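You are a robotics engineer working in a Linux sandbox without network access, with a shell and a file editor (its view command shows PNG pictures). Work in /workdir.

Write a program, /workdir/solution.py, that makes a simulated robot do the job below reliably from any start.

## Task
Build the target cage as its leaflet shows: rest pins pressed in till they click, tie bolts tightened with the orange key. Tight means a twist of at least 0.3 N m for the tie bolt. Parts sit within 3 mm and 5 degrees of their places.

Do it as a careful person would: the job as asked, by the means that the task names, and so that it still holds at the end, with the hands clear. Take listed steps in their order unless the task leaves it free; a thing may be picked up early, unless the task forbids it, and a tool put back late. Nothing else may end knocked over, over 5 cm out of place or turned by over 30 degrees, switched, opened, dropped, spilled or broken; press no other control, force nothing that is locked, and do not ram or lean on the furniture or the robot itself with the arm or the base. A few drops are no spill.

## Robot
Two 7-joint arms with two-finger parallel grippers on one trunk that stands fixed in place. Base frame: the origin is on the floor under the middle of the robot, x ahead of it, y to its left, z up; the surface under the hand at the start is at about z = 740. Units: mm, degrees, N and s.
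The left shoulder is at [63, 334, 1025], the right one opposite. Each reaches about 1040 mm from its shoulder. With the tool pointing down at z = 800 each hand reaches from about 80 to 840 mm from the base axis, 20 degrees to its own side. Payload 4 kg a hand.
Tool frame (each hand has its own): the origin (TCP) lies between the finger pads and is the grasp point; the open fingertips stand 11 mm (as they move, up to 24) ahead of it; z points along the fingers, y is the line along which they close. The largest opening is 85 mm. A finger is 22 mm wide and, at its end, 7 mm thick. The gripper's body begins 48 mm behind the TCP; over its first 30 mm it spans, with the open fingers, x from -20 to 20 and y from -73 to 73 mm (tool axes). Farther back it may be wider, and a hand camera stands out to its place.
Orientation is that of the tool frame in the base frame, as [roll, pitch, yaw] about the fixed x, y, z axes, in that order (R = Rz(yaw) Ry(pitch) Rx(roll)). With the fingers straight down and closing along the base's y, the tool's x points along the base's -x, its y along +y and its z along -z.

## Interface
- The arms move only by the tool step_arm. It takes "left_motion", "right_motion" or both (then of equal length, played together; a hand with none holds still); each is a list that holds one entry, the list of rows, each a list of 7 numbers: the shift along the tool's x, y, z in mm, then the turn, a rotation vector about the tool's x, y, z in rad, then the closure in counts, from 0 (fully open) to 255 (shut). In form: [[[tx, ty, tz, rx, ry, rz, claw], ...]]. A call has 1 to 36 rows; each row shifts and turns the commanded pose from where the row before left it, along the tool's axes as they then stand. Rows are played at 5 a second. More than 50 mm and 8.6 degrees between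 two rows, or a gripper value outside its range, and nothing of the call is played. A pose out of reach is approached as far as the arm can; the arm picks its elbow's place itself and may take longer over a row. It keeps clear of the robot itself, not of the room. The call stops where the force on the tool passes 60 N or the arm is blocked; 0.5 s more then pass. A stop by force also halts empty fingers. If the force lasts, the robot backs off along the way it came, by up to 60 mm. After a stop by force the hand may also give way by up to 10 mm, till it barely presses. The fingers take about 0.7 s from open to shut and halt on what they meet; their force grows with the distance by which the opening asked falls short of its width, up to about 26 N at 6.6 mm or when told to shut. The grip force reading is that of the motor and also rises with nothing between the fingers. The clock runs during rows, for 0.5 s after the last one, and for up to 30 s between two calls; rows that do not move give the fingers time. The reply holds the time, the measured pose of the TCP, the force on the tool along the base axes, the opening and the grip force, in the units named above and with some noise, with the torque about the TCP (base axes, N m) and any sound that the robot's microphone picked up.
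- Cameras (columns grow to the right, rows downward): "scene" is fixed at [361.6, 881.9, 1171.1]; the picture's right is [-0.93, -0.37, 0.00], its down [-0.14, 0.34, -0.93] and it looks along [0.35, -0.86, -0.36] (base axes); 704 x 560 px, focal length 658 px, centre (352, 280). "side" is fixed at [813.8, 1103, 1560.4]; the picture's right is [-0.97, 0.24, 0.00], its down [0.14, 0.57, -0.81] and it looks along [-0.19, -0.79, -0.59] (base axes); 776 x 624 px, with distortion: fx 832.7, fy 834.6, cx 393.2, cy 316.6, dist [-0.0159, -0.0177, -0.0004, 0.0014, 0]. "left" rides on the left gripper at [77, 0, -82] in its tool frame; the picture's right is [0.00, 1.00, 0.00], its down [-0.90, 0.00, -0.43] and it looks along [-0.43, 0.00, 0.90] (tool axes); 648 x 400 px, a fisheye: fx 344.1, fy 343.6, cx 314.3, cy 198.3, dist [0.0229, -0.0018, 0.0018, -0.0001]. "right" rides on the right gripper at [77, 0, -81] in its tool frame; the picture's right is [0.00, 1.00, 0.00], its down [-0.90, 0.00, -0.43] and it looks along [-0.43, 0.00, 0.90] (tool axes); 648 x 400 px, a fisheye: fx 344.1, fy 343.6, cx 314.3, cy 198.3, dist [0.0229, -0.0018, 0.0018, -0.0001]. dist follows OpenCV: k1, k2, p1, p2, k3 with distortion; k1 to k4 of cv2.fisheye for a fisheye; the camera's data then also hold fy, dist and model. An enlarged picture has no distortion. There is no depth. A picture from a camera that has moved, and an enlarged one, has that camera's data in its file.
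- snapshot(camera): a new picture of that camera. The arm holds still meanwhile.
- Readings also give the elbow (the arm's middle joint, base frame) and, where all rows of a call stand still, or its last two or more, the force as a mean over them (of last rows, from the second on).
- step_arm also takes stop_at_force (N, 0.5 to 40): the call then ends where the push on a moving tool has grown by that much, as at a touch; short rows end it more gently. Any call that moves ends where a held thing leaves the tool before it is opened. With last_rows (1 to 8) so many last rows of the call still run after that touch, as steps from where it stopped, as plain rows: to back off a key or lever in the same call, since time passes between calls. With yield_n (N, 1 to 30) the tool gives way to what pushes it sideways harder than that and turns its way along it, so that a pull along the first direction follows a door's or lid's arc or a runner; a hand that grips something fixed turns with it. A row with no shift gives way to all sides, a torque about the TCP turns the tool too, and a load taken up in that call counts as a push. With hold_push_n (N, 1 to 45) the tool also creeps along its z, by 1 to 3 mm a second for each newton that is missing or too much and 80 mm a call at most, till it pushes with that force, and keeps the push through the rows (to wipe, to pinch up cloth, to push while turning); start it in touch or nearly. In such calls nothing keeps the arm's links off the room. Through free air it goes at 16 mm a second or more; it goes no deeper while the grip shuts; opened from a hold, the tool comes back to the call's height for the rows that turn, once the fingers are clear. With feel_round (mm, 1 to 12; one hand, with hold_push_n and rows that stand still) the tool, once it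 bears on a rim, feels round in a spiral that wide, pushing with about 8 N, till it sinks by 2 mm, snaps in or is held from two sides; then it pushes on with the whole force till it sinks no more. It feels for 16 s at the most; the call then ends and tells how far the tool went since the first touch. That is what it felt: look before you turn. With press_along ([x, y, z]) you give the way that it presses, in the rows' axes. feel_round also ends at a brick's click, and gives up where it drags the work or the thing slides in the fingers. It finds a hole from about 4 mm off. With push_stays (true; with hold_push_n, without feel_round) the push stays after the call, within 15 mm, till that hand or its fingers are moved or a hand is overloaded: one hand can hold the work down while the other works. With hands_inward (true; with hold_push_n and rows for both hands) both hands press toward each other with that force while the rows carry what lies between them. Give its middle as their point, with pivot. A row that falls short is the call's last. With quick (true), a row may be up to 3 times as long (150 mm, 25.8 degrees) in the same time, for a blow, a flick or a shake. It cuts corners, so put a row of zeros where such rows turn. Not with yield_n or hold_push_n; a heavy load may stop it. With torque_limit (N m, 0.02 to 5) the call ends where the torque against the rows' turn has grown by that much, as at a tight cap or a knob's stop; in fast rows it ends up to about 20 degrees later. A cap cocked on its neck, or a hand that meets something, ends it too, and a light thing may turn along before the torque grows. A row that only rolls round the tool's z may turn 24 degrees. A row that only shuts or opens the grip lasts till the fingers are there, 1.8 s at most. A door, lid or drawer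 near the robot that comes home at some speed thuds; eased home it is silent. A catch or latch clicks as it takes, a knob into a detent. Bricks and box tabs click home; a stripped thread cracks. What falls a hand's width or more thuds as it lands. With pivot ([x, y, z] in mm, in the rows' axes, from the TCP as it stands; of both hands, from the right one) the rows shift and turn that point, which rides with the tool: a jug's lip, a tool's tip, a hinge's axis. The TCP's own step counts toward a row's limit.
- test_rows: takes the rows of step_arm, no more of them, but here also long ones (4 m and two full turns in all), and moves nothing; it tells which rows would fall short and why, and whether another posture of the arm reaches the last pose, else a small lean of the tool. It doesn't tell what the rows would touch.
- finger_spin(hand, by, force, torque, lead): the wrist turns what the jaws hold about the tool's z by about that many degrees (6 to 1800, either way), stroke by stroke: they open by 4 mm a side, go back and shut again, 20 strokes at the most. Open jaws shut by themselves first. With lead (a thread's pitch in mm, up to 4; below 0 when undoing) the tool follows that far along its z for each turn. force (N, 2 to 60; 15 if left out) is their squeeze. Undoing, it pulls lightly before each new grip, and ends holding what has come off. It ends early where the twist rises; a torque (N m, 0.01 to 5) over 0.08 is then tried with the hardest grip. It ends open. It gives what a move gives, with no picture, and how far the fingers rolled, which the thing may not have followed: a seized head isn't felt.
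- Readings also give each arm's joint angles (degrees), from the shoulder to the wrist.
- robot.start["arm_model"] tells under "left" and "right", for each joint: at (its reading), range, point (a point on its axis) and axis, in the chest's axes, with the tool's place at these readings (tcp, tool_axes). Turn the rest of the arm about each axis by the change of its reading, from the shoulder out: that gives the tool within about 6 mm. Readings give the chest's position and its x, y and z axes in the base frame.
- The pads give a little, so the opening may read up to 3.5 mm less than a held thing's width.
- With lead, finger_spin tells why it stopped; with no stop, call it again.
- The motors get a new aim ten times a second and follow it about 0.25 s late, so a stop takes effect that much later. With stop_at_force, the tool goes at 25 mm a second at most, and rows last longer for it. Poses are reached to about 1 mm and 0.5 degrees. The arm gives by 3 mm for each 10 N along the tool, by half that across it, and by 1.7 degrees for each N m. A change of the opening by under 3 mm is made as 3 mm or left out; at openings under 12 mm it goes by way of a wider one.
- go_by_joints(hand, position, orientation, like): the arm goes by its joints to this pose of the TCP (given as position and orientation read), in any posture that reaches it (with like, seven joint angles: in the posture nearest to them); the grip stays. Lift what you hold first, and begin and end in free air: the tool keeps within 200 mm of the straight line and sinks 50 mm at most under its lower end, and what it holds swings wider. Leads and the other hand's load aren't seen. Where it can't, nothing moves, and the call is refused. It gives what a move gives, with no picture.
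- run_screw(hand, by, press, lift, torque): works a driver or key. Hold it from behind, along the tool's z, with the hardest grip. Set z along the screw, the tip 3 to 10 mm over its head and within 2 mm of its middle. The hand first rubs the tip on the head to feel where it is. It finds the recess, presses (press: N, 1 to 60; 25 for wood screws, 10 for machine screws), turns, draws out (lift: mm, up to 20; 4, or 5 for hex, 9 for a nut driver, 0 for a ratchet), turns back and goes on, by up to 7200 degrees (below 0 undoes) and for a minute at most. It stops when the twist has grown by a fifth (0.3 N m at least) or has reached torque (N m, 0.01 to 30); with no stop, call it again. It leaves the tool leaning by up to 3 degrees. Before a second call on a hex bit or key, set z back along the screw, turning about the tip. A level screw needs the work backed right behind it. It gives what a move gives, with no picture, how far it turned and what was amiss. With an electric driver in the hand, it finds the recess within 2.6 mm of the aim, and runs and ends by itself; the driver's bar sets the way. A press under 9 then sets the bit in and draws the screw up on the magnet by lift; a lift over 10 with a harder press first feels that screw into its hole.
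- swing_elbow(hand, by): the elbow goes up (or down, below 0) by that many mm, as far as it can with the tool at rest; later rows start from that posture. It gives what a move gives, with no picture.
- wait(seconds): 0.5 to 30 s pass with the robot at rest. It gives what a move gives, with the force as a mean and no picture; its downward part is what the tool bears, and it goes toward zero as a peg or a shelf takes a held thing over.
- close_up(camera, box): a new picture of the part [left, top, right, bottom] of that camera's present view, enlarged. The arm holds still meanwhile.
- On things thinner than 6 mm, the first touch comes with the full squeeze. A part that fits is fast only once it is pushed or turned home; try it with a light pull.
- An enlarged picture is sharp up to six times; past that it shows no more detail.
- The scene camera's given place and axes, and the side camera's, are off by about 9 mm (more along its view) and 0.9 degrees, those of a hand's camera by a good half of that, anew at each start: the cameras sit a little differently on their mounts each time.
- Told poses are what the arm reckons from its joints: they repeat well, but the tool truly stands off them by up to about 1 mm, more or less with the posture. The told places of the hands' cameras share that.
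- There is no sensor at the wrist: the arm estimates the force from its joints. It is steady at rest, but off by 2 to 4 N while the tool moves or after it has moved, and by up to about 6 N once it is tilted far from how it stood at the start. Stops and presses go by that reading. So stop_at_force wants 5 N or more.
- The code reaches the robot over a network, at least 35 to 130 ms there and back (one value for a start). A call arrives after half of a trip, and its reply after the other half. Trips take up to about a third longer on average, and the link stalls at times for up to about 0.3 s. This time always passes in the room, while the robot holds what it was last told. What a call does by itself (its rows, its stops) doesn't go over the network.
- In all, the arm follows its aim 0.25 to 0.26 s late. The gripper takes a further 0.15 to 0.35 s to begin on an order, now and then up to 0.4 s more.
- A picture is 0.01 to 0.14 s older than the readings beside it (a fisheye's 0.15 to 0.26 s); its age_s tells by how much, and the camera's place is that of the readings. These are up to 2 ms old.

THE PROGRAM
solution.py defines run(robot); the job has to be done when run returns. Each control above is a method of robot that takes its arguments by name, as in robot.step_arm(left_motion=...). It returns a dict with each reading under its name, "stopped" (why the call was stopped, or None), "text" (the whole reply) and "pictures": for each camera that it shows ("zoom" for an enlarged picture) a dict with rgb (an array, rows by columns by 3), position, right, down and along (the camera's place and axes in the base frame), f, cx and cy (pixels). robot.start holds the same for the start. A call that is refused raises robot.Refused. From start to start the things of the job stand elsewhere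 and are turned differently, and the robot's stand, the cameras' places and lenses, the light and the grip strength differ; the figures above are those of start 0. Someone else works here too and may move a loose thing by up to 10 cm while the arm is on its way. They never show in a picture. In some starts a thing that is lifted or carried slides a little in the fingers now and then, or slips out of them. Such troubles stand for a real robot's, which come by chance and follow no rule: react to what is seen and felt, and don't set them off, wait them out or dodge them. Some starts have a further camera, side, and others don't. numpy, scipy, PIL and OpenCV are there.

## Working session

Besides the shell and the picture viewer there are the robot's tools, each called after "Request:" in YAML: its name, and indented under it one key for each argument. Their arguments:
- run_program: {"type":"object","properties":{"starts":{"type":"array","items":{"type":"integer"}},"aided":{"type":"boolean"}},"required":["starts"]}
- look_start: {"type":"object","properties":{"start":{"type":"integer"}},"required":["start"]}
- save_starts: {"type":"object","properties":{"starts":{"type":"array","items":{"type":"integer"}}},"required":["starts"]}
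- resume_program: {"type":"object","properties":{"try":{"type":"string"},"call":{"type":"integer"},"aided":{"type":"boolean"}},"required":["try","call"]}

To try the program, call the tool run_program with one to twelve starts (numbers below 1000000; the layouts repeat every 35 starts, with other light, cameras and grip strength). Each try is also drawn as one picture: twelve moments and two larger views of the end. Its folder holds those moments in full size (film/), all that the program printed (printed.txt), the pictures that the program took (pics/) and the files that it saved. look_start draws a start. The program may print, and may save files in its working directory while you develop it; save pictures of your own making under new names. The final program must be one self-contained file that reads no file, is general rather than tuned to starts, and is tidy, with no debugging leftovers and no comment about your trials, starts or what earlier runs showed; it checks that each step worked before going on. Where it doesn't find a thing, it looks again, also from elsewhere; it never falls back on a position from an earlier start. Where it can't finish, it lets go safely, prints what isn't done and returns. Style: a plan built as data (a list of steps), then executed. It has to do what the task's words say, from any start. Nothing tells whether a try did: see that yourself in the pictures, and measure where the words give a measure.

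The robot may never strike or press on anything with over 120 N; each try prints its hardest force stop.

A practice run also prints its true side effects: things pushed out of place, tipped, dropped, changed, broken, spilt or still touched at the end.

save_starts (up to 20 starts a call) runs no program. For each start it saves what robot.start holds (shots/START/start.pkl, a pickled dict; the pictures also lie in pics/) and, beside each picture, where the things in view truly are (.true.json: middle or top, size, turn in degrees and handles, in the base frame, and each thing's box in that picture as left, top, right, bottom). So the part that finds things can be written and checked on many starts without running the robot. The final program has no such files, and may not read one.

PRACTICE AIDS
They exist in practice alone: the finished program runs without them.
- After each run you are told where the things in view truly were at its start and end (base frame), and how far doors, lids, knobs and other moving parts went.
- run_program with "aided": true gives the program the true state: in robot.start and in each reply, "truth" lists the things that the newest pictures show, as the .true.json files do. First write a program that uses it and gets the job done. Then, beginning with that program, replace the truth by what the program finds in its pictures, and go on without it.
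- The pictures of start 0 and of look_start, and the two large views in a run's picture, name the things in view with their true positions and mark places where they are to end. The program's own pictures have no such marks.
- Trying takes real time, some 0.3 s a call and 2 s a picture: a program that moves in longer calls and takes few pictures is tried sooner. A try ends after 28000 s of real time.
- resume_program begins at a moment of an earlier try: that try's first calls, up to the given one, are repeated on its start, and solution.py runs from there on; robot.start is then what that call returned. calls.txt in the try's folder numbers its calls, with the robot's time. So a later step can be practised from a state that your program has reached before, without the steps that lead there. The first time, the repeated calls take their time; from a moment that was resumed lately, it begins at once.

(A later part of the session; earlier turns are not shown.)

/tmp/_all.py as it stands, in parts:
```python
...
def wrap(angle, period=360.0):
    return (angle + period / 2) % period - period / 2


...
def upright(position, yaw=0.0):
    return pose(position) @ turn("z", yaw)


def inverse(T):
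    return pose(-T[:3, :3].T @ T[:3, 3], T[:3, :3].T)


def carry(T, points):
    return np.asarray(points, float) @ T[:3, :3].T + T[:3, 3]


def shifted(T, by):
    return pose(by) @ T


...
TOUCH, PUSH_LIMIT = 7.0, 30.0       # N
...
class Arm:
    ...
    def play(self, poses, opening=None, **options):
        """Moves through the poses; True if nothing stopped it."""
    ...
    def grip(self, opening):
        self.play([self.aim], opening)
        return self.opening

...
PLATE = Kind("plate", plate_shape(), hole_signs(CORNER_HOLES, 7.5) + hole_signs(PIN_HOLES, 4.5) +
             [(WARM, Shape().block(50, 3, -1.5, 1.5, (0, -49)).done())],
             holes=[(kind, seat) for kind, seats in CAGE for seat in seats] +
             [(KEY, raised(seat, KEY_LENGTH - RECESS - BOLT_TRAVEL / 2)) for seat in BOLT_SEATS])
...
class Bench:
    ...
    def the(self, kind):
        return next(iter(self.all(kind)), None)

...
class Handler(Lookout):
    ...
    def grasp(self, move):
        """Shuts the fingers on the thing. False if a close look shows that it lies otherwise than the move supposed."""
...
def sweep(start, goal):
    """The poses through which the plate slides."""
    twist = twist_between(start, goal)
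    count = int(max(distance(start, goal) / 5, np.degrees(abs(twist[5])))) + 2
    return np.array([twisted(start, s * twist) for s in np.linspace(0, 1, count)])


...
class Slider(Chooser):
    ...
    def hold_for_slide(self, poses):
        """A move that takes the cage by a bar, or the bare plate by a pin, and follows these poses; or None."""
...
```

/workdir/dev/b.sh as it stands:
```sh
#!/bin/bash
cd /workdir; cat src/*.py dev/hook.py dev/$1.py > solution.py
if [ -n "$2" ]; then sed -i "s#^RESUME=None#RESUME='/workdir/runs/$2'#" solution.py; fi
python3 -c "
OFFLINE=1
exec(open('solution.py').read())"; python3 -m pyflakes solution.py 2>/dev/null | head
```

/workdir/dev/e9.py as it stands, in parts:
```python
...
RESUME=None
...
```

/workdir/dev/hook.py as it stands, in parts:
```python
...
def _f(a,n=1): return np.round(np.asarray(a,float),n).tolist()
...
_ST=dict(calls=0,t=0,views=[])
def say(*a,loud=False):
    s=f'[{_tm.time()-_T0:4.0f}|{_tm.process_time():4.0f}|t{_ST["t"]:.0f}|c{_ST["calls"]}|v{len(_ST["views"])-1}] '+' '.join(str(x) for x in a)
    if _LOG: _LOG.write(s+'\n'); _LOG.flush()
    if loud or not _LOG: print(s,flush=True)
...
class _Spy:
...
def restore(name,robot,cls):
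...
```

View /workdir/start0/pics/000_scene.png

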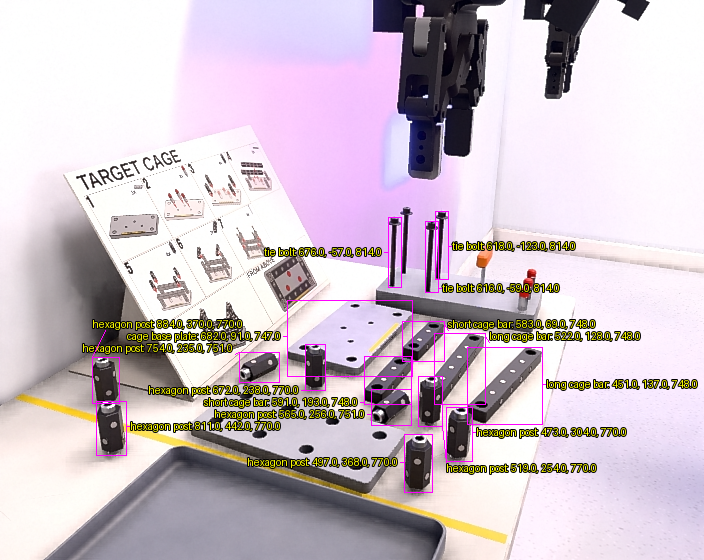

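```bash
cd /workdir; for s in 70 72 73 76 87 88 98 71 85 90; do echo == $s; grep -E "slide|slid " runs/027_start$s/log.txt | grep -v STEP | cut -c1-220; done; grep STEP runs/027_start73/log.txt | tail -22
```

```text
== 70
[1398|  70|t692|c503|v123] slide left long bar (0, 0, 0) 15.0 1.66 [-105.95, 56.34, 0.0, 0.0, 0.0, 0.0]
[1472|  70|t709|c511|v124] slid [7.85, -4.3, -2.68] None [4.6, -1.62, 0.2, -0.11, -0.49, -0.35]
[3034|  79|t1266|c629|v156] slide left long bar (0, 0, 0) 15.0 1.65 [100.42, -54.8, 0.0, 0.0, 0.0, 1.72]
[3084|  79|t1281|c637|v157] slid [-11.41, 5.55, 3.76] None [-5.73, 3.21, 0.6, 0.49, 0.76, -0.09]
== 72
[1678|  82|t816|c569|v135] slide right long bar (0, 0, 0) 15.0 1.67 [-146.72, -31.19, 0.0, 0.0, 0.0, 0.0]
[1763|  82|t834|c577|v136] slid [6.84, 2.78, -0.39] None [4.07, 0.35, 1.04, 0.06, -0.42, -0.13]
[3247|  92|t1386|c691|v168] slide right long bar (0, 0, 0) 15.0 1.65 [140.33, 30.66, 0.0, 0.0, 0.0, -0.11]
[3292|  92|t1403|c699|v169] slid [-13.57, -3.28, 0.83] None [-6.31, 0.39, 0.01, -0.1, 0.69, 0.6]
== 73
[1588|  83|t750|c538|v131] slide right long bar (0, 0, 0) 20.0 2.02 [-205.41, -43.66, 0.0, 0.0, 0.0, 0.0]
[1695|  83|t770|c547|v132] slid [13.1, 4.47, 3.05] None [5.13, -0.04, 1.95, -0.03, -0.57, 0.11]
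[3348|  95|t1383|c685|v170] slide right long bar (0, 0, 0) 20.0 1.99 [196.74, 40.66, 0.0, 0.0, 0.0, -0.09]
[3398|  96|t1403|c694|v171] slid [-10.85, -3.06, 2.76] None [-4.34, 2.34, -0.45, -0.06, 0.54, 0.32]
== 76
[2506| 131|t1161|c698|v172] slide left long bar (0, 0, 0) 10.0 1.64 [-73.36, 15.59, 0.0, 0.0, 0.0, 0.0]
[2550| 131|t1175|c706|v173] slid [7.18, 0.71, -0.87] None [5.19, 0.03, 0.51, -0.22, -0.67, 0.02]
[3814| 141|t1684|c821|v203] slide left long bar (0, 0, 0) 10.0 1.6 [66.17, -13.61, 0.0, 0.0, 0.0, 1.75]
[3839| 141|t1699|c829|v204] slid [-17.63, 5.22, 3.87] None [-7.51, 0.65, -0.18, -0.04, 0.91, -0.31]
== 87
[1632| 101|t819|c570|v136] slide right long bar (0, 0, 0) 20.0 1.82 [-117.38, 24.95, 0.0, 0.0, 0.0, 0.0]
[1709| 101|t837|c579|v137] slid [8.84, -2.93, 1.79] None [6.78, -4.24, 1.68, -0.24, -0.56, -0.67]
[3494| 113|t1514|c715|v173] slide left long bar (0, 0, 0) 15.0 1.61 [108.29, -21.18, 0.0, 0.0, 0.0, 3.74]
[3527| 113|t1530|c723|v174] slid [-9.11, 2.46, -1.11] None [-4.39, -1.03, -0.21, -0.01, 0.47, -0.49]
== 88
[1627|  81|t804|c559|v138] slide right long bar (0, 0, 0) 15.0 1.65 [-132.05, -28.07, 0.0, 0.0, 0.0, 0.0]
[1698|  81|t821|c567|v139] slid [6.27, 2.21, 0.1] None [5.03, -1.72, 0.83, 0.29, -0.48, -0.11]
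[3349|  91|t1446|c696|v173] slide right long bar (0, 0, 0) 15.0 1.63 [130.21, 27.3, 0.0, 0.0, 0.0, 2.53]
[3382|  91|t1462|c704|v174] slid [-13.15, -5.19, 3.37] None [-8.2, 0.32, -0.9, -0.53, 0.57, -0.14]
== 98
[1752|  72|t829|c607|v157] slide right long bar (0, 0, 0) 20.0 1.86 [-194.52, -13.6, 0.0, 0.0, 0.0, 0.0]
[1858|  72|t849|c616|v158] slid [7.79, 0.35, 3.99] None [5.87, -2.29, 0.3, -0.29, -0.72, -0.26]
[3399|  82|t1432|c737|v190] slide right long bar (0, 0, 0) 20.0 1.85 [186.14, 16.43, 0.0, 0.0, 0.0, 0.48]
[3446|  82|t1451|c746|v191] slid [-13.03, -0.61, 4.72] None [-7.52, 1.76, -0.72, -0.17, 0.73, 0.09]
== 71
[1500|  79|t738|c508|v125] slide right long bar (0, 0, 0) 20.0 1.94 [-197.34, -71.82, 0.0, 0.0, 0.0, 0.0]
[1600|  80|t760|c517|v126] slid [11.06, 3.68, 0.69] None [6.86, 1.41, 1.0, -0.21, -0.77, -0.05]
[3083|  89|t1328|c636|v158] slide right long bar (0, 0, 0) 20.0 1.94 [190.85, 68.67, 0.0, 0.0, 0.0, -0.56]
[3147|  89|t1348|c645|v159] slid [-10.44, -5.01, 4.74] None [-4.69, 0.96, -0.07, -0.1, 0.95, 0.58]
== 85
[1565|  78|t766|c554|v139] slide right long bar (0, 0, 0) 20.0 1.68 [-140.95, -51.3, 0.0, 0.0, 0.0, 0.0]
[1643|  78|t783|c562|v140] slid [8.69, 2.62, 2.99] None [4.44, 1.61, 1.44, -0.23, -0.85, 0.3]
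[2561|  89|t1094|c690|v171] slide right long bar (0, 0, 0) 10.0 1.62 [-73.36, -15.59, 0.0, 0.0, 0.0, 0.0]
[2634|  89|t1108|c698|v172] slid [7.04, 0.97, -0.15] None [3.58, 2.03, -0.38, 0.12, -0.58, 0.56]
[3732|  97|t1538|c795|v198] slide right long bar (0, 0, 0) 20.0 1.66 [149.77, 53.24, 0.0, 0.0, 0.0, 36.74]
[3780|  97|t1557|c804|v199] slid [-13.23, -7.34, 3.77] None [-5.63, -1.73, -1.63, -0.38, 0.92, -0.43]
== 90
[1587|  87|t777|c550|v134] slide right long bar (0, 0, 0) 20.0 1.67 [-140.95, -51.3, 0.0, 0.0, 0.0, 0.0]
[1669|  87|t795|c558|v135] slid [11.07, 3.29, 1.96] None [6.04, 2.37, 1.39, -0.38, -0.89, 0.19]
[3202|  97|t1366|c677|v167] slide right long bar (0, 0, 0) 20.0 1.67 [132.75, 47.71, 0.0, 0.0, 0.0, 0.83]
[3249|  97|t1383|c685|v168] slid [-12.09, -5.8, 3.31] None [-6.16, -0.83, 0.21, -0.52, 0.77, 0.17]
[ 987|  65|t488|c358|v89] STEP stand an upper post (3 of 4)
[1072|  68|t529|c388|v96] STEP stand an upper post (4 of 4)
[1115|  69|t550|c407|v101] STEP lay a short bar (1 of 2)
[1179|  70|t589|c430|v106] STEP lay a short bar (2 of 2)
[1225|  71|t611|c449|v111] STEP drop in a tie bolt (1 of 4)
[1327|  77|t653|c472|v116] STEP drop in a tie bolt (2 of 4)
[1427|  79|t685|c493|v121] STEP drop in a tie bolt (3 of 4)
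[1504|  80|t715|c514|v126] STEP drop in a tie bolt (4 of 4)
[1585|  82|t750|c537|v131] STEP tighten a tie bolt (1 of 4)
[1721|  84|t774|c554|v135] STEP take stock after a surprise
[1748|  85|t792|c567|v139] STEP tighten a tie bolt (1 of 4)
[1777|  86|t818|c578|v140] STEP tighten a tie bolt (1 of 4)
[1986|  87|t887|c585|v142] STEP tighten a tie bolt (1 of 4)
[2219|  88|t955|c601|v146] STEP tighten a tie bolt (2 of 4)
[2386|  89|t1016|c608|v148] STEP tighten a tie bolt (2 of 4)
[2552|  89|t1075|c615|v150] STEP tighten a tie bolt (2 of 4)
[2668|  90|t1109|c631|v154] STEP tighten a tie bolt (3 of 4)
[2839|  91|t1179|c638|v156] STEP tighten a tie bolt (3 of 4)
[2984|  92|t1241|c652|v160] STEP tighten a tie bolt (4 of 4)
[3176|  92|t1308|c659|v162] STEP tighten a tie bolt (4 of 4)
[3326|  93|t1370|c673|v166] STEP put the key back
[3345|  94|t1383|c684|v170] STEP slide the cage back
```

```bash
cd /workdir; cat src/j_handling.py
```

```text
# ---------------------------------------------------------------- taking and putting

SIGHT_HEIGHT = 14.0
FEELERS = [np.zeros(3), np.zeros(3), *(1.2 * level(np.array([0, 180, 90, 270]))),
           *(2.2 * level(np.array([45, 225, 135, 315])))]
HOME_WITHIN = 2.5
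HEADS_AND_STEMS = {BOLT: (BOLT_TOP.shape, shank_shape()), KEY: (key_shape(shaft=None), shaft_shape())}


def around(kind, T, margin=8.0):
    """Points that a picture has to take in to show the thing."""
    return np.vstack([carry(T, kind.shape.hull[::3]) + margin * np.array(way)
                      for way in itertools.product((1, -1), repeat=3)])


def hover_over(kind, T, tool):
    """The tool lifted clear of the part, which it then sees between its fingers."""
    top, tips = carry(T, kind.shape.hull)[:, 2].max(), carry(tool, hand_shape(30).hull)[:, 2].min()
    return raised(tool, np.clip(top + 14 - tips, 32, 70))


def free_fit(bench, kind, T, view, screens):
    """The fit, to one view from close by, of a part that rests about at T; it may be turned a little, or lean."""
    prior = spread(3, 0.5 if kind is PIN else 1.0, 2, 8)
    fit = max((fit_shape(kind.shape, T, [view], prior, reach, screens) for reach in (3.0, 7.0)), key=Fit.weight)
    if fit.merit > 0.82:
        return fit
    T = shifted(T, fit.pose[:3, 3] - T[:3, 3])
    middle, sight = pose(carry(T, kind.signs[0][1].hull.mean(0))), unit(T[:3, 3] - view.eye)
    spins = turns("z", (0,) if kind.is_round and off_plumb(T) < 10 else (-7, 7, -14, 14))
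    guesses = [middle @ spin @ inverse(middle) @ T for spin in spins]
    guesses += [T @ double for double in kind.doubles if kind is POST]
    fit = max(fit, best_fit(kind.shape, guesses, [view], prior, 3.0, screens), key=Fit.weight)
    if fit.merit > 0.78:
        return fit
    guesses = tipped(kind, fit.pose, (-4, 4, -12, 12, -25, 25))
    guesses += [shifted(fit.pose, sight * far) for far in (-8, -4, 4, 8)]
    other = best_fit(kind.shape, guesses, [view], spread(4, 4, 6, 10), 3.0, screens)
    sunk = bench.table - lowest(kind, other.pose)
    on_table = shifted(other.pose, sight * sunk / sight[2] * (sunk > -5))
    other = fit_shape(kind.shape, on_table, [view], prior, 2.0, screens)
    return other if other.merit > fit.merit + 0.05 and other.count > fit.count else fit


def close_fit(bench, thing, T, view):
    """As free_fit, but a pin in its hole stands plumb, and a loose part lies flat unless the view speaks against it."""
    kind, screens = thing.kind, bench.screens([thing])

    def fit_flat(T, reach):
        return fit_shape(kind.shape, T, [view], spread(3, 0.2, 0.1, 8), reach, screens)

    if kind is PIN and thing.holder:
        fit = max((fit_flat(T, reach) for reach in (3.0, 7.0)), key=Fit.weight)
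        if fit.merit > 0.6:
            return fit
    fit = free_fit(bench, kind, T, view, screens)
    flat = settled(bench, kind, fit.pose)
    if flat is None or thing.holder:
        return fit
    flat = fit_flat(flat, 3.0)
    return flat if flat.weight() > 0.9 * fit.weight() else fit


def fit_hanging(kind, T, tool, view):
    """The fit of a bolt or the key that hangs by its head and may have sunk, or swung, as its tip tells."""
    head_shape, stem_shape = HEADS_AND_STEMS[kind]

    def fit_head(T, reach):
        return fit_shape(head_shape, T, [view], spread(0.6 if kind is BOLT else 2.0, 1.0, 0.1, 0.1), reach)

    def fit_stem(T, swing):
        T = twisted(T, np.r_[0, 0, 0, np.radians(swing) * tool[:3, 1]])
        return fit_shape(stem_shape, T, [view], known_to((0.05,) * 3, (1, 0.5, 0.3), tool[:3, :3]), 2.0)

    def stem_merit(fit):
        return (fit.support + fit.mark_support) * (fit.count > 14) - angle_between(fit.pose[:3, 2], T[:3, 2]) / 40

    head = max((fit_head(raised(T, -sunk), 2.0) for sunk in ((0, 4, 8) if kind is KEY else (0,))), key=Fit.weight)
    stem = max((fit_stem(head.pose, swing) for swing in np.arange(-12, 12.1, 0.8)), key=stem_merit)
    if DEBUG: DEBUG("tip", head.merit, head.count, stem.support, stem.mark_support, stem.count)
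    if stem.support > 0.75 and stem.mark_support > 0.65 and stem.count > 14:
        for _ in range(6 if kind is KEY else 0):
            head = fit_head(stem.pose, 1.5)
            stem = fit_stem(head.pose, 0)
        head.pose, head.support = stem.pose, max(head.support, stem.support)
    return head


def side_step(bench, arm, sight):
    """A shift from the sight by which the tip of a hanging bolt comes to be seen against a plain ground."""
    eye, tip = (sight @ arm.mount)[:3, 3], carry(sight @ arm.held, (0, 0, -BOLT_LENGTH))
    rim = tip + 9 * level(np.arange(0.0, 360, 60))
    ground = eye + (rim - eye) * (bench.table + 1 - eye[2]) / (rim - eye)[:, 2:]

    def cost(step):
        clutter = sum(hidden(*body, eye + step, ground + step, 0).mean()
                      for body in bench.screens([arm.load, bench.the(PLATE)]))
        return 3 * clutter + arm.strain(shifted(sight, step)[None])[0] + np.linalg.norm(step) / 40

    return min((length * level(angle) for length in (0, 28, 38) for angle in np.arange(0.0, 360, 30)), key=cost)


def release_play(arm, tool):
    """By how much the fingers open to let go of what they hold, with the tool at this pose."""
    return min(RELEASE_PLAY + girth(arm.load.kind, arm.held, tool, arm.opening), WIDE_OPEN - arm.opening)


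def differ(A, B, mm, degrees):
    return distance(A, B) > mm or np.degrees(np.linalg.norm(twist_between(A, B)[3:])) > degrees


class Handler(Lookout):
    """Takes parts and puts them in places, with a look before each and a look after."""

    def __init__(self, robot):
        super().__init__(robot)
        self.bad_takes = []

    def go(self, arm, goal, opening=None):
        if not self.travel(arm, goal, opening):
            raise Trouble(f"the {arm.name} arm can't get there")

    def is_bad(self, move):
        """Whether much the same take has gone wrong before."""
        return any(arm is move.arm and not differ(move.take, T, 12, 14) for arm, T in self.bad_takes)

    def can_do(self, move):
        """Whether the arm can follow the whole move from where it is."""
        arm, kind, goal, width = move.arm, move.thing.kind, pose_of(move.place), move.hold.grip.width
        if self.is_bad(move):
            return False
        hover, relief = hover_over(kind, move.thing.pose, move.take), self.relief([move.thing])
        sight = raised(move.put, entry_depth(relief, kind, goal) + SIGHT_HEIGHT)
        points = np.vstack([hand_points(width), carry(inverse(move.put) @ goal, kind.shape.skin(7.0))])
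        onward = route(arm, move.take, sight, relief, points, self.bench.table + LOWEST_TRAVEL)
        return bool(onward and self.can_reach(arm, hover, move.opening, [move.take, *onward[1], move.put]))

    def study(self, arm, points, holder, without):
        """Pictures of the points and of the holder, whose pose is updated; gives them and that pose as seen."""
        views = [arm.look(points)]
        if arm.load:
            self.fit_load(arm, views[0])
        if holder is None:
            return views, np.eye(4)
        views.append(arm.look(carry(holder.pose, holder.kind.shape.hull)))
        shown = [thing for thing in self.bench.family(holder) if thing is not without and thing.kind is not PIN]
        shape = assembly(holder.kind, [(thing.kind, thing.local) for thing in shown if thing is not holder])
        prior, screens = spread(3, 0.7, 0.25, 2), self.bench.screens(shown)
        fits = (fit_shape(shape, shifted(holder.pose, shift), views, prior, 4.0, screens)
                for shift in (np.zeros(3), 9 * UP, *(9 * level(np.arange(0.0, 360, 90)))))
        fit = next(fits)
        if DEBUG: DEBUG("holder", holder.kind.name, fit.merit, fit.count, fit.shown, fit.pose[:3, 3] - holder.pose[:3, 3], yaw_of(fit.pose), lean(fit.pose), shape, fit.pose)
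        wins = (fit.merit > 1.2 * rival.merit or distance(rival.pose, fit.pose) < 2 for rival in fits)
        if fit.merit > 0.55 or (fit.merit > 0.4 and all(wins)):
            holder.pose = upright((*fit.pose[:2, 3], holder.pose[2, 3]), yaw_of(fit.pose))
            return views, fit.pose
        if fit.shown > 60:
            raise Trouble(f"the {holder.kind.name} is not where it was")
        return views, holder.pose

    def fit_load(self, arm, view):
        """Finds how the thing sits in the fingers; it may have slid or swung between the pads."""
        thing, tool = arm.load, view.screens[0][1]
        pivot = pose((0, 0, finger_tip(arm.opening) - 8))

        def best(held, swings, slides, sides, reach):
            prior = known_to((reach / 2, 1.0, reach / 2), (0.7, reach, 0.7), tool[:3, :3])
            guesses = [tool @ pose(shift) @ pivot @ turn("y", swing) @ inverse(pivot) @ held
                       for swing, *shift in itertools.product(swings, slides[:3], sides, slides)]
            return best_fit(thing.kind.shape, guesses, [view], prior, reach)

        if arm.has_by_head:
            fit = fit_hanging(thing.kind, tool @ arm.held, tool, view)
        else:
            fit = best(arm.held, [0], [0], (0, -1, 1), 1.6 if thing.kind is PIN else 2.5)
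        side = (inverse(tool) @ fit.pose - arm.held)[1, 3]
        near_search = {PIN: 0.6, BOLT: 0.0, KEY: 0.0}.get(thing.kind, 0.82), (0, -6, 6), (0, -4, 4)
        wide_search = 0.6, range(-60, 61, 10), (0, -8, 8, -16, 16)
        for doubtful, swings, slides in (near_search, wide_search):
            if fit.merit < doubtful:
                other = best(arm.held, swings, slides, [side], 4.0)
                fit = other if other.merit > 0.68 and other.weight() > 1.3 * fit.weight() else fit
        if thing.kind is POST and fit.merit < 0.7:
            others = [best(arm.held @ spin, [0], [0], [side], 2.5) for spin in turns("z", (-30, -15, 15, 30))]
            fit = max([fit, *(other for other in others if other.merit > 0.7)], key=Fit.weight)
        if DEBUG: DEBUG("load", thing.kind.name, fit.merit, fit.count, twist_between(arm.held, inverse(tool) @ fit.pose) * (1, 1, 1, 57.3, 57.3, 57.3), thing.kind.shape, fit.pose)
        if fit.merit > 0.55:
            arm.held = inverse(tool) @ fit.pose
        thing.pose = tool @ arm.held

    def reach_down(self, arm, tool):
        """Lowers the empty hand to this pose by feel; the pose counts as bad until it is struck off the list."""
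        self.bad_takes.append((arm, tool))
        arm.glide(between(arm.aim, raised(tool, arm.aim[2, 3] - tool[2, 3])))
        if not arm.creep(tool, TOUCH + 1, 4.0) and arm.tool[2, 3] > tool[2, 3] + 1:
            if DEBUG: DEBUG("early", arm.reading["stopped"], arm.force, arm.tool[:3, 3] - tool[:3, 3])
            arm.rise(4)
            arm.creep(tool, TOUCH + 4, 3.0)
        if arm.tool[2, 3] > tool[2, 3] + 3:
            raise Trouble("something is in the way of the fingers")

    def grasp(self, move):
        """Shuts the fingers on the thing. False if a close look shows that it lies otherwise than the move supposed."""
        arm, thing, hold = move.arm, move.thing, move.hold
        kind, width, self.focus = thing.kind, hold.grip.width, thing.pose[:3, 3]
        self.go(arm, hover_over(kind, thing.pose, move.take), move.opening)
        fit = close_fit(self.bench, thing, thing.pose, arm.look(around(kind, thing.pose)))
        if DEBUG: DEBUG("take", kind.name, arm.name, hold.tilt, fit.merit, fit.count, twist_between(thing.pose, fit.pose) * (1, 1, 1, 57.3, 57.3, 57.3), kind.shape, fit.pose)
        if fit.merit < 0.6:
            self.bench.things.remove(thing)
            raise Trouble(f"the {kind.name} is not where it was")
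        thing.pose = standing(fit.pose)
        take = hold.tool(kind, thing.pose)
        if take is None or differ(take, move.take, 6, 14) or \
                room_cost(self.relief([thing]), take, width, move.opening - width - 3) == np.inf:
            return False
        self.reach_down(arm, take)
        arm.grip(SHUT)
        if DEBUG: DEBUG("grip", arm.opening, arm.tool[:3, 3] - take[:3, 3])
        if not -3.6 < arm.opening - width < 2.0:
            raise Trouble(f"the fingers did not get the {kind.name}")
        self.bad_takes.pop()
        arm.load, arm.held = thing, hold.held(thing.pose, arm.tool)
        return True

    def lift(self, arm):
        """Draws what the fingers hold clear of what it sits in; if it sticks, they leave it there."""
        thing, start = arm.load, arm.aim
        depth = entry_depth(self.relief([thing]), thing.kind, thing.pose)
        if not arm.creep(raised(arm.tool, depth + 5), 20, 5.0):
            self.bad_takes.append((arm, start))
            arm.creep(start, TOUCH + 4, 5.0)
            self.let_go(arm)
            raise Trouble(f"the {thing.kind.name} does not come away")
        thing.local, thing.holder, thing.seated, thing.hemmed_in = thing.pose, None, False, False

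    def take(self, move):
        if self.grasp(move):
            self.lift(move.arm)
        return move.arm.load is not None

    def can_put(self, arm, place, relief):
        tool = raised(pose_of(place) @ inverse(arm.held), 2.5)
        room = room_cost(relief, tool, arm.opening, release_play(arm, tool))
        return np.isfinite(posture_costs(arm, tool[None], 30)[0] + room)

    def hover_with(self, arm, places):
        """Brings the load over the first of the places that it can; gives that place, its depth and the side step."""
        relief = self.relief([arm.load])
        for place in itertools.islice((place for place in places if self.can_put(arm, place, relief)), 8):
            entry = entry_depth(relief, arm.load.kind, pose_of(place))
            sight = raised(pose_of(place) @ inverse(arm.held), entry + SIGHT_HEIGHT)
            aims_tip = arm.has_by_head and arm.load.kind is BOLT and place[0]
            step = side_step(self.bench, arm, sight) if aims_tip else np.zeros(3)
            if not differ(sight, arm.aim, 45 if step.any() else 20, 12):
                arm.glide(between(arm.aim, shifted(sight, step), 15, 3))
            elif not self.travel(arm, shifted(sight, step)):
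                continue
            return place, entry, step
        raise Trouble(f"the {arm.load.kind.name} can't be brought to its place as it sits in the fingers")

    def put(self, arm, places):
        """Sets the load down in one of the places, the first if it can, and lets go; it feels round if need be."""
        thing, feelers = arm.load, list(FEELERS)
        for _ in range(len(FEELERS) + 4):
            (holder, local), entry, step = self.hover_with(arm, places)
            self.focus = arm.tool[:3, 3]
            self.check_load(arm)
            _, seen = self.study(arm, around(thing.kind, arm.tool @ arm.held), holder, thing)
            tool = seen @ local @ inverse(arm.held)
            sight = raised(tool, entry + SIGHT_HEIGHT)
            is_far_off = differ(shifted(sight, step), arm.tool, 8, 2.5)
            if is_far_off or not self.can_put(arm, (holder, local), self.relief([thing])):
                continue
            if step.any():
                arm.play(between(arm.aim, sight, 15, 3))
            tool = shifted(tool, carry(turn("z", tool_angles(tool)[0]), feelers.pop(0)))
            if self.lower(arm, tool, entry, thing.kind is PIN and holder is self.bench.the(PLATE)):
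                thing.holder, thing.local = holder, local
                self.let_go(arm)
                return self.inspect(arm, thing, local)
            arm.creep(raised(tool, entry + SIGHT_HEIGHT), 20, 5.0)
            if not feelers or holder is None:
                break
        raise Trouble(f"the {thing.kind.name} does not go into its place")

    def lower(self, arm, tool, entry, clicks):
        """Lowers the load to this tool pose; False if it meets something on the way, or a pin does not click."""
        arm.heard = ""
        arm.glide(between(arm.aim, raised(tool, entry + 3), 8))
        arm.creep(raised(tool, -3), TOUCH, 2.0 if entry < 30 else 3.0)
        height = arm.tool[2, 3] - tool[2, 3]
        if DEBUG: first = height
        kind = arm.load.kind
        if height < entry - 1 if clicks else 1.5 < height < min(entry - 2.5, 9) and kind is not BOLT:
            arm.push(tool[2, 3] - np.arange(2, 27 if clicks else 7, 4))
            height = arm.tool[2, 3] - tool[2, 3]
        if DEBUG: DEBUG("lower", entry, first, height, arm.tool[:2, 3] - tool[:2, 3], arm.force, arm.heard)
        self.check_load(arm)
        if kind is PIN:
            sunk_in_fingers = np.clip(height - entry - 0.5, 0, 5)
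            arm.held = inverse(arm.tool) @ raised(arm.tool @ arm.held, -sunk_in_fingers)
        return "snap" in arm.heard if clicks else height < (8 if kind is BOLT and entry > 12 else SPIGOT / 2)

    def check_load(self, arm):
        if not arm.holds():
            raise Trouble(f"the {arm.load.kind.name} has left the fingers")

    def let_go(self, arm):
        play, thing, arm.load = release_play(arm, arm.tool), arm.load, None
        arm.play([raised(arm.aim, max(0.0, arm.tool[2, 3] - arm.aim[2, 3]))])
        arm.grip(arm.opening + play + 0.5)
        arm.glide(between(arm.aim, hover_over(thing.kind, thing.pose, arm.aim), 15))

    def inspect(self, arm, thing, local):
        """Looks whether the thing is home at this pose in its holder; if it is not, it counts as loose."""
        kind, holder = thing.kind, thing.holder
        views, seen = self.study(arm, around(kind, thing.pose), holder, thing)
        in_cage = holder is self.bench.the(PLATE)
        if in_cage:
            prior, screens = spread(1.2, 0.7 if kind is PIN else 2.0, 3, 8), self.bench.screens([thing])
            home, high = (fit_shape(kind.shape, raised(seen @ local, z), views[:1], prior, 3.5, screens)
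                          for z in (0, SPIGOT))
            fit = high if high.merit > home.merit + 0.05 and kind is not BOLT else home
        else:
            fit = close_fit(self.bench, thing, seen @ local, views[0])
        error = twist_between(seen @ local, fit.pose)
        if DEBUG: DEBUG("inspect", kind.name, fit.merit, fit.count, error * (1, 1, 1, 57.3, 57.3, 57.3), kind.shape, fit.pose)
        clicked = in_cage and kind is PIN and "snap" in arm.heard
        if fit.merit < (0.3 if clicked or (in_cage and kind is BOLT) else 0.55):
            self.bench.things.remove(thing)
            raise Trouble(f"the {kind.name} is not where it was put")
        thing.local = inverse(seen) @ fit.pose
        spin = turn("z", -np.degrees(error[5]) * np.sign(local[2, 2]) * kind.is_round)
        if clicked or (in_cage and not differ(thing.local @ spin, local, HOME_WITHIN, 4.5)):
            thing.local, thing.seated = local, True
        elif holder is None or in_cage or differ(thing.local @ spin, local, 11, 20):
            thing.local, thing.holder = standing(thing.pose), None

    def carry_out(self, choice):
        """Does a (move, the places that would do instead); False if there is no such choice."""
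        if not choice:
            return False
        move, places = choice
        if self.take(move):
            move.thing.stops += move.place[0] is not self.bench.the(PLATE) and move.thing.kind is not KEY
            self.put(move.arm, [move.place, *places])
        return True

    def aside(self, thing):
        """Where the thing can wait: lists of places, the better list first."""
        return [places for places in (free_holes(self.bench, thing.kind), self.spots_for(thing)) if places]

    def spots_for(self, thing):
        return free_spots(self.bench, thing, self.relief([thing]))

    def free_hand(self, arm):
        """Lays aside what the arm still holds, and lifts the hand clear."""
        thing = arm.load
        if thing and not arm.holds():
            self.focus, arm.load = arm.tool[:3, 3], None
            self.bench.things.remove(thing)
        for places in self.aside(thing) if arm.load else ():
            thing.pose = arm.tool @ arm.held
            with contextlib.suppress(Trouble):
                return self.put(arm, places)
            if not arm.holds():
                return self.free_hand(arm)
        if arm.load:
            self.set_down(arm)
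        if arm.asked_opening == SHUT:
            arm.grip(min(max(arm.opening, 20) + TAKE_PLAY, WIDE_OPEN))
        arm.rise(40)

    def take_stock(self):
        """After a surprise: frees the hand and finds out where things now are."""
        self.free_hand(self.active)
        self.look_again(self.home[:3, 3] if self.focus is None else self.focus)

    def withdraw(self):
        """Leaves both hands empty and clear of the bench."""
        for arm in self.arms if self.home is not None else ():
            with contextlib.suppress(Trouble, self.robot.Refused):
                if arm.asked_opening == SHUT:
                    self.free_hand(arm)
                self.park(arm)

    def set_down(self, arm):
        """Lowers the load onto a free spot in whatever way it hangs, and lets go; it then has to be found anew."""
        thing, relief = arm.load, self.relief([arm.load])
        hanging = arm.tool @ arm.held
        for _, spot in free_spots(self.bench, Thing(thing.kind, hanging), relief):
            R = spot @ inverse(hanging)
            T = turn("z", azimuth((R[0, 0] + R[1, 1], R[1, 0] - R[0, 1]))) @ hanging
            T = shifted(T, middle_of(thing.kind, spot) - middle_of(thing.kind, T))
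            tool = raised(T @ inverse(arm.held), entry_depth(relief, thing.kind, T))
            if np.isfinite(room_cost(relief, raised(tool, 4), arm.opening, TAKE_PLAY) + arm.strain(tool[None])[0]) and \
                    self.travel(arm, raised(tool, 30)):
                break
        arm.creep(raised(arm.aim, self.bench.table - arm.aim[2, 3]), TOUCH, 3.0)
        self.focus, thing.pose = arm.tool[:3, 3], arm.tool @ arm.held
        self.let_go(arm)
        self.bench.things.remove(thing)
        self.is_sure = False
```

```bash
cd /workdir; cat src/d_arms.py; sed -n 1,60p src/b_shapes.py | head -5; grep -n "POST_BODY\|SPIGOT\|BAR_HEIGHT\|PIN_BODY\|KEY_LENGTH\|PIN_HOLES\|CORNER_HOLES" src/b_shapes.py | head -20; grep -n "def post_shape" -A22 src/b_shapes.py
```

```text
# ---------------------------------------------------------------- arms

UPPER_ARM, FOREARM, HAND_LENGTH = 420.8, 314.4, 309.5
WIDE_OPEN, SHUT = 85, 0
TOUCH, PUSH_LIMIT = 7.0, 30.0       # N


def between(start, goal, step=45.0, swing=8.0, start_heading=None, goal_heading=None):
    """Evenly spaced tool poses that lead from start to goal."""
    a, b = tool_angles(start), tool_angles(goal)
    a[0] = a[0] if start_heading is None else start_heading
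    b[0] = a[0] + wrap(b[0] - a[0]) if goal_heading is None else goal_heading
    count = max(1, int(np.ceil(max(distance(start, goal) / step, np.linalg.norm(b - a) / swing))))
    return [tool_pose(start[:3, 3] + s * (goal[:3, 3] - start[:3, 3]), *(a + s * (b - a)))
            for s in np.arange(1, count + 1) / count]


class Arm:
    """One arm with its gripper and camera. It keeps track of the commanded pose, from which the rows count."""

    def __init__(self, robot, name):
        self.robot, self.name, self.reading = robot, name, robot.start
        self.side = 1 if name == "left" else -1
        chest = pose(robot.start["chest position"], np.array(robot.start["chest axes"]).T)
        self.shoulder = carry(chest, (63, 334 * self.side, 0))
        self.rest = tool_pose(carry(chest, (423, 636 * self.side, 55)), 40 * self.side)
        self.offset = np.zeros(3)
        self.aim, self.doubt, self.asked_opening = self.tool, 0.3, WIDE_OPEN
        self.fisheye = View(robot.start["pictures"][name])
        self.mount = inverse(self.tool) @ self.fisheye.pose     # the camera's pose in the tool frame
        self.mounting = spread(6, 6, 0.7, 0.7)                  # how well that is known
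        self.heard = ""
        self.load, self.held = None, None       # the thing in the hand, and its pose in the tool frame

    @property
    def tool(self):
        axes = Rotation.from_euler("xyz", self.reading[self.name + "_orientation"], degrees=True).as_matrix()
        return pose(self.reading[self.name + "_position"] + self.offset, axes)

    @property
    def opening(self):
        return self.reading[self.name + "_grip_width"]

    @property
    def force(self):
        return np.array(self.reading.get(self.name + "_mean force", self.reading[self.name + "_force"]))

    @property
    def twist(self):
        """The torque on the tool about the plumb line, in N m."""
        return self.reading[self.name + "_torque"][2]

    @property
    def is_resting(self):
        return distance(self.aim, self.rest) < 5

    @property
    def is_wound(self):
        """Whether the upper arm or the forearm is rolled far out of its easy posture."""
        joints = self.reading[self.name + "_joint angles"]
        return abs(joints[2]) > 45 or abs(joints[4]) > 75

    @property
    def is_flipped(self):
        """Whether the wrist is bent the other way than in the easy posture."""
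        return self.reading[self.name + "_joint angles"][5] < 0

    @property
    def has_by_head(self):
        """Whether a bolt or the key hangs from the fingers by its head."""
        return self.load.kind in (BOLT, KEY) and np.linalg.norm(self.held[:3, 3]) < 32 and 10 < self.opening < 19

    def holds(self):
        return self.load is not None and self.asked_opening == SHUT and self.opening > 3

    def heading(self, T, present=False):
        """The heading of T, counted so that a turn between two of them stays within the wrist's range."""
        middle = azimuth(T[:3, 3] - self.shoulder) - present * self.side * self.reading[self.name + "_joint angles"][6]
        return middle + wrap(tool_angles(T)[0] - middle)

    def strain(self, tools):
        """For each tool pose, 0 where the arm is at ease, more near its limits, infinite beyond them."""
        x, z = tools[..., :3, 0], tools[..., :3, 2]
        wrist = tools[..., :3, 3] - HAND_LENGTH * z
        reach, out = np.linalg.norm(wrist - self.shoulder, axis=-1), unit(wrist - self.shoulder)
        left = unit(np.cross(UP, out))
        cosine = (FOREARM ** 2 + reach ** 2 - UPPER_ARM ** 2) / (2 * FOREARM * reach)
        drop = np.arccos(np.clip(cosine, -1, 1))[..., None]
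        forearm = out * np.cos(drop) - np.cross(out, left) * np.sin(drop)
        top, bend = np.cross(forearm, left), angle_between(forearm, z)
        x = x - (forearm + z) * (np.sum(x * forearm, -1) / np.maximum(1 + np.sum(forearm * z, -1), 0.01))[..., None]
        twist = np.degrees(np.arctan2(np.sum(x * left, -1), np.sum(x * top, -1)))
        swivel = wrap(np.degrees(np.arctan2(np.sum(z * left, -1), -np.sum(z * top, -1))), 180)
        swivel = swivel * np.minimum(bend / 30, 1)
        used = np.stack([(reach - 600) / 118, (400 - reach) / 110, (bend - 80) / 33, (np.abs(twist) - 50) / 100,
                         (np.abs(twist + swivel) - 80) / 82, (300 - np.linalg.norm(wrist[..., :2], axis=-1)) / 80])
        return np.where(used.max(0) > 1, np.inf, np.sum(np.maximum(used, 0) ** 3, 0))

    def rows(self, start, poses):
        claw = 255.0 if self.asked_opening == SHUT else max(0.0, (WIDE_OPEN - self.asked_opening) / 0.334)
        steps = [inverse(a) @ b for a, b in zip([start, *poses], poses)]
        return [[*step[:3, 3], *Rotation.from_matrix(step[:3, :3]).as_rotvec(), claw] for step in steps]

    def can_follow(self, poses):
        keep = np.unique(np.linspace(0, len(poses) - 1, 36).round().astype(int))
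        try:
            reply = self.robot.test_rows(**{self.name + "_motion": [self.rows(self.aim, [poses[k] for k in keep])]})
        except self.robot.Refused:
            return False
        return "every row is in reach" in reply["text"]

    def take_reading(self, reply, doubt):
        """After a call that leaves the commanded pose near the measured one."""
        self.reading = reply
        self.aim, self.doubt = self.tool, doubt
        return reply

    def shift_frame(self, by):
        self.offset, self.aim = self.offset + by, shifted(self.aim, by)

    def play(self, poses, opening=None, **options):
        """Moves through the poses; True if nothing stopped it."""
        self.asked_opening = self.asked_opening if opening is None else opening
        for k in range(0, len(poses), 36):
            start, part = self.aim, poses[k:k + 36]
            self.reading = self.robot.step_arm(**{self.name + "_motion": [self.rows(start, part)]}, **options)
            stop = self.reading["stopped"]
            self.heard += str(self.reading.get("heard") or "")
            if stop and "on the row's line" in stop and "stop_at_force" in options:
                self.aim = min((twisted(a, s * twist_between(a, b)) for a, b in zip([start, *part], part) for s in
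                                np.linspace(0, 1, 31)), key=lambda T: distance(T, self.tool))
                self.doubt += 0.1
            elif stop:
                self.take_reading(self.reading, 0.3)
            if stop and self.load and "left the tool" in stop:
                raise Trouble(f"the {self.load.kind.name} has slipped out of the fingers")
            if stop:
                return False
            self.aim = part[-1]
        return True

    def glide(self, poses, opening=None):
        """Moves through free air, stands still and squares the commanded pose with the measured one."""
        if not self.play([*poses, poses[-1], poses[-1]], opening):
            return False
        error = twist_between(self.aim, self.tool)
        if np.linalg.norm(error[:3]) > 2.5 or np.linalg.norm(error[3:]) > 0.02:
            self.take_reading(self.reading, 1.0)
            return False
        gain = self.doubt / (self.doubt + 1)
        self.aim, self.doubt = twisted(self.aim, gain * error), gain
        return True

    def creep(self, goal, force, step=2.0):
        """Straight down or up to the goal, till the tool meets this force; it allows for the tool's offset."""
        goal = twisted(goal, twist_between(self.tool, self.aim) * (1, 1, 0, 1, 1, 1))
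        top = raised(goal, self.aim[2, 3] - goal[2, 3])
        return self.play([*between(self.aim, top), *between(top, goal, step)], stop_at_force=force)

    def push(self, heights):
        """Aims at one height after the other, till something snaps home, and eases off; it steers against give."""
        aim, tool = self.aim, self.tool
        for height in heights:
            goal = twisted(self.aim, -1.5 * twist_between(tool, self.tool) * (1, 1, 0, 1, 1, 1))
            goal[2, 3] = min(goal[2, 3], height)
            went_on = self.play(between(self.aim, goal, 2.5), stop_at_force=PUSH_LIMIT)
            if DEBUG: DEBUG("push", self.tool[2, 3] - heights[0] - 2, twist_between(tool, self.tool)[[0, 1, 3, 4]] * (1, 1, 57.3, 57.3), self.force, self.heard)
            if not went_on or "snap" in self.heard or self.force[2] > PUSH_LIMIT:
                break
        self.play(between(self.aim, raised(aim, self.tool[2, 3] - aim[2, 3]), 8))

    def rise(self, by, step=30.0):
        return self.glide(between(self.aim, raised(self.aim, by), step))

    def grip(self, opening):
        self.play([self.aim], opening)
        return self.opening

    def look(self, points=None):
        """A picture as the hand stands: enlarged to the points, if there are any and they fit into one."""
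        box = None
        if points is not None:
            self.fisheye.pose = self.tool @ self.mount
            pixels = np.clip(self.fisheye.project(points), 0, self.fisheye.size)
            half = max(np.ptp(pixels, axis=0).max() / 2 + 10, 70)
            if half < 270:
                halves = np.minimum(half, self.fisheye.size / 2)
                middle = np.clip((pixels.min(0) + pixels.max(0)) / 2, halves, self.fisheye.size - halves)
                box = [int(k) for k in (*(middle - halves), *(middle + halves))]
        if box is None:
            picture = self.robot.snapshot(camera=self.name)["pictures"][self.name]
        else:
            picture = self.robot.close_up(camera=self.name, box=box)["pictures"]["zoom"]
        return View(picture, self.tool @ self.mount, [(hand_shape(round(self.opening)), self.tool)])

    def swing_to(self, goal):
        """By the joints, into the easy posture: the elbow up and in line with the hand. False if it finds no way."""
        orientation = Rotation.from_matrix(goal[:3, :3]).as_euler("xyz", degrees=True)
        outward = float(azimuth(goal[:3, 3] - self.shoulder))
        easy = [-self.side * outward, 22, 0, 83, 0, 85, -self.side * wrap(tool_angles(goal)[0] - outward)]
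        try:
            self.take_reading(self.robot.go_by_joints(hand=self.name, position=list(goal[:3, 3] - self.offset),
                                                      orientation=list(orientation), like=easy), 1.0)
        except self.robot.Refused:
            return False
        return distance(self.tool, goal) < 5
# ---------------------------------------------------------------- shapes of the things

GREY, WARM = 0, 1
DARK, LIGHT, EITHER = 1, -1, 0

109:CORNER_HOLES = [(-80.0, -36.0), (80.0, -36.0), (80.0, 36.0), (-80.0, 36.0)]
110:PIN_HOLES = [(-34.0, -12.0), (34.0, -12.0), (0.0, 16.0)]
115:POST_BODY, SPIGOT, BAR_HEIGHT = 45.0, 7.0, 16.0
116:PIN_BODY, PIN_STEM = 33.0, 10.0
119:KEY_LENGTH = 85.7
122:DRAWN_PINS = carry(DRAWING, [(0.62 * x, 0.62 * y, 0) for x, y in PIN_HOLES])
128:    for hole in CORNER_HOLES:
130:    for hole in PIN_HOLES:
174:    shoulder, end = POST_BODY / 2, POST_BODY / 2 + SPIGOT
188:    outline, half = rectangle(half_span + 13, 12, 3), BAR_HEIGHT / 2
200:    shape = Shape(0.7, 0.6).lathe([(-PIN_BODY, 6.9), (-11, 6.9)], EITHER)
202:    shape.lathe([(-PIN_BODY - PIN_STEM, 3.0), (1 - PIN_BODY - PIN_STEM, 4.0), (-PIN_BODY, 4.0)], EITHER, group=10)
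225:    return shape.loft([(-KEY_LENGTH, circle(3.46, 6)), (-10, circle(3.46, 6))], shaft).done()
231:    shape.loft([(-KEY_LENGTH, circle(3.46, 6)), (12 - KEY_LENGTH, circle(3.46, 6))], EITHER, group=MARKS - 1)
172:def post_shape():
173-    """Origin in the middle, z along the post, x through a corner of the hexagon."""
174-    shoulder, end = POST_BODY / 2, POST_BODY / 2 + SPIGOT
175-    shape = Shape().loft([(0.4 - shoulder, circle(12.69, 6)), (shoulder - 0.4, circle(12.69, 6))], DARK)
176-    shape.lathe([(shoulder - 0.4, 6.95), (end - 1.2, 6.95), (end, 5.75)], EITHER, rims=(1,), group=10)
177-    shape.lathe([(-end, 5.75), (1.2 - end, 6.95), (0.4 - shoulder, 6.95)], EITHER, rims=(1,), group=20)
178-    for k in range(6):
179-        normal = level(30.0 + 60 * k)
180-        shape.mark(normal * 11.2 - UP * 10 * (-1) ** k, normal, circle(DOT, 16), LIGHT, group=MARKS)
181-    for side in (1, -1):
182-        shape.mark(UP * side * (end - 1.0), UP * side, circle(4.3), DARK, group=MARKS + 1)
183-    return shape.done()
184-
185-
186-def bar_shape(half_span, dots):
187-    """Origin in the middle, x along the bar, z along its holes."""
188-    outline, half = rectangle(half_span + 13, 12, 3), BAR_HEIGHT / 2
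189-    shape = Shape(2.0).loft([(-half, outline), (half, outline)], DARK)
190-    for x in dots:
191-        for normal, depth in ((UP, half + 0.3), (level(90.0), 12.2), (level(-90.0), 12.2)):
192-            shape.mark((x, 0, 0) + normal * depth, normal, circle(DOT, 16), LIGHT, group=MARKS)
193-    for x, side in itertools.product((-half_span, half_span), (1, -1)):
194-        shape.mark((x, 0, side * half), UP * side, circle(7.75), EITHER, group=30)
```

```bash
cd /workdir; for s in 70 72 73 76 87 88 98 71 85 90; do echo == $s; grep -B400 -m1 -E "\] slide " runs/027_start$s/log.txt | grep "holder plate" | tail -1 | cut -c1-200; done; tail -3 runs/027_start73/calls.txt; cat src/a_geometry.py
```

```text
== 70
[1395|  68|t692|c502|v123] holder plate 0.78 734 888 [-0.19, 0.54, -0.08] -93.18 0.03
== 72
[1674|  80|t816|c568|v135] holder plate 0.77 726 879 [0.22, 0.13, -0.1] -86.73 0.06
== 73
[1585|  82|t750|c537|v131] holder plate 0.81 968 1165 [-1.04, -0.26, -0.02] -84.62 0.06
== 76
[2475| 129|t1146|c686|v168] holder plate 0.86 1286 1523 [-0.21, 0.08, 0.06] -90.33 0.04
== 87
[1629|  99|t819|c569|v136] holder plate 0.82 999 1179 [-0.39, -1.06, 0.03] -90.4 0.06
== 88
[1624|  79|t804|c558|v138] holder plate 0.74 650 811 [0.1, -0.59, -0.14] -89.62 0.06
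== 98
[1748|  70|t829|c606|v157] holder plate 0.78 646 774 [-0.3, 0.27, -0.04] -80.79 0.02
== 71
[1497|  78|t738|c507|v125] holder plate 0.81 940 1116 [0.47, -0.46, -0.01] -89.92 0.02
== 85
[1561|  77|t766|c553|v139] holder plate 0.76 767 950 [-0.53, 0.1, 0.03] -91.97 0.03
== 90
[1584|  86|t777|c549|v134] holder plate 0.75 720 894 [0.17, 0.03, 0.02] -88.77 0.04
702 1408.5 s test_rows
703 1413.9 s step_arm
704 1416.7 s go_by_joints
"""Builds the target cage: rest pins, two storeys of posts and bars, tie bolts.

All lengths are mm and all angles degrees, unless a name says otherwise. Poses are 4 x 4 matrices in the base frame.
"""
import contextlib
import functools
import heapq
import itertools
from dataclasses import dataclass, field

import cv2
import numpy as np
from scipy.optimize import linear_sum_assignment
from scipy.spatial import ConvexHull
from scipy.spatial.transform import Rotation

UP = np.array([0.0, 0.0, 1.0])


class Trouble(Exception):
    """A step did not work out."""


# ---------------------------------------------------------------- geometry

def unit(v):
    v = np.asarray(v, float)
    return v / np.maximum(np.linalg.norm(v, axis=-1, keepdims=True), 1e-12)


def wrap(angle, period=360.0):
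    return (angle + period / 2) % period - period / 2


def azimuth(v):
    v = np.asarray(v)
    return np.degrees(np.arctan2(v[..., 1], v[..., 0]))


def level(angle):
    """The level unit vector with this azimuth."""
    a = np.radians(angle)
    return np.stack([np.cos(a), np.sin(a), np.zeros_like(a)], -1)


def pose(position=(0, 0, 0), axes=None):
    T = np.eye(4)
    T[:3, 3] = position
    if axes is not None:
        T[:3, :3] = axes
    return T


def turn(axis, angle):
    return pose(axes=Rotation.from_euler(axis, angle, degrees=True).as_matrix())


def upright(position, yaw=0.0):
    return pose(position) @ turn("z", yaw)


def inverse(T):
    return pose(-T[:3, :3].T @ T[:3, 3], T[:3, :3].T)


def carry(T, points):
    return np.asarray(points, float) @ T[:3, :3].T + T[:3, 3]


def shifted(T, by):
    return pose(by) @ T


def raised(T, by):
    return shifted(T, UP * by)


def twisted(T, twist):
    """T shifted by twist[:3] and turned about its own origin by the rotation vector twist[3:] (base axes, rad)."""
    return pose(T[:3, 3] + twist[:3], Rotation.from_rotvec(twist[3:]).as_matrix() @ T[:3, :3])


def twist_between(A, B):
    return np.r_[B[:3, 3] - A[:3, 3], Rotation.from_matrix(B[:3, :3] @ A[:3, :3].T).as_rotvec()]


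def distance(A, B):
    return float(np.linalg.norm(A[:3, 3] - B[:3, 3]))


def angle_between(a, b):
    return np.degrees(np.arccos(np.clip(np.sum(unit(a) * unit(b), -1), -1, 1)))


def lean(T):
    return float(angle_between(T[:3, 2], UP))


def off_plumb(T):
    return min(lean(T), 180 - lean(T))


def yaw_of(T):
    return float(azimuth(T[:3, 0]))


def aligned(T, direction):
    """T turned the shortest way about its origin so that its z points along direction."""
    axis = np.cross(T[:3, 2], unit(direction))
    return twisted(T, np.r_[0, 0, 0, unit(axis) * np.radians(angle_between(T[:3, 2], direction))])


def tool_pose(position, heading, tilt=0.0, roll=0.0):
    """Fingers down with the camera toward heading; tilt leans the wrist away from the camera's side."""
    axes = Rotation.from_euler("ZYX", [heading, -tilt, roll], degrees=True).as_matrix() * [1, -1, -1]
    return pose(position, axes)


def tool_angles(T):
    heading, pitch, roll = Rotation.from_matrix(T[:3, :3] * [1, -1, -1]).as_euler("ZYX", degrees=True)
    return np.array([heading, -pitch, roll])
```

```bash
cd /workdir; cat > dev/e10.py <<'E'
VARIANT='plain'
def posts(b,tag):
    r=b.robot.snapshot(camera='scene'); tr=list(_ST['truth'])
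    r=b.robot.snapshot(camera=b.active.name); tr+=[t for t in _ST['truth'] if not any(t['name']==u['name'] and t['centre']==u['centre'] for u in tr)]
    pl=[t for t in tr if 'plate' in t['name']]
    if not pl: return say(tag,'no plate',loud=True)
    P=upright(pl[0]['centre'],pl[0]['yaw']); out=[]
    for t in tr:
        if 'post' in t['name'] and 'stand' not in t['name']:
            l=carry(inverse(P),t['centre']); out.append(((l[2]>50,l[1]>0,l[0]>0),f"{'U' if l[2]>50 else 'L'}{'f' if l[1]>0 else 'n'}{'+' if l[0]>0 else '-'}:{wrap(t['yaw']-pl[0]['yaw'],60):.0f}/{min(t['tilt'],180-t['tilt'])}"))
    say(tag,_f(pl[0]['centre'],0),pl[0]['yaw'],' '.join(s for _,s in sorted(out)),_f(b.active.force),loud=True)
def run(robot):
    robot=_Spy(robot); b=restore(RESUME,robot,Fitter)
    plate=b.bench.the(PLATE); posts(b,'before')
    goal=shifted(plate.pose,(-205.4,-43.7,0)); poses=sweep(plate.pose,goal)
    move=b.hold_for_slide(poses); arm=move.arm; start=plate.pose
    b.grasp(move); arm.load=None; posts(b,'gripped')
    path=list(poses@inverse(start)@arm.aim)
    for a,c in ((0,3),(3,6),(6,12),(12,24),(24,99)):
        arm.play(path[a:c],stop_at_force=PUSH_LIMIT); posts(b,f'to {c}')
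    arm.play([arm.aim]*2); arm.play([arm.tool]); posts(b,'eased')
    arm.grip(40); posts(b,'open')
E
dev/b.sh e10 027_start73/ck537.pkl
```

```text
(no output)
```

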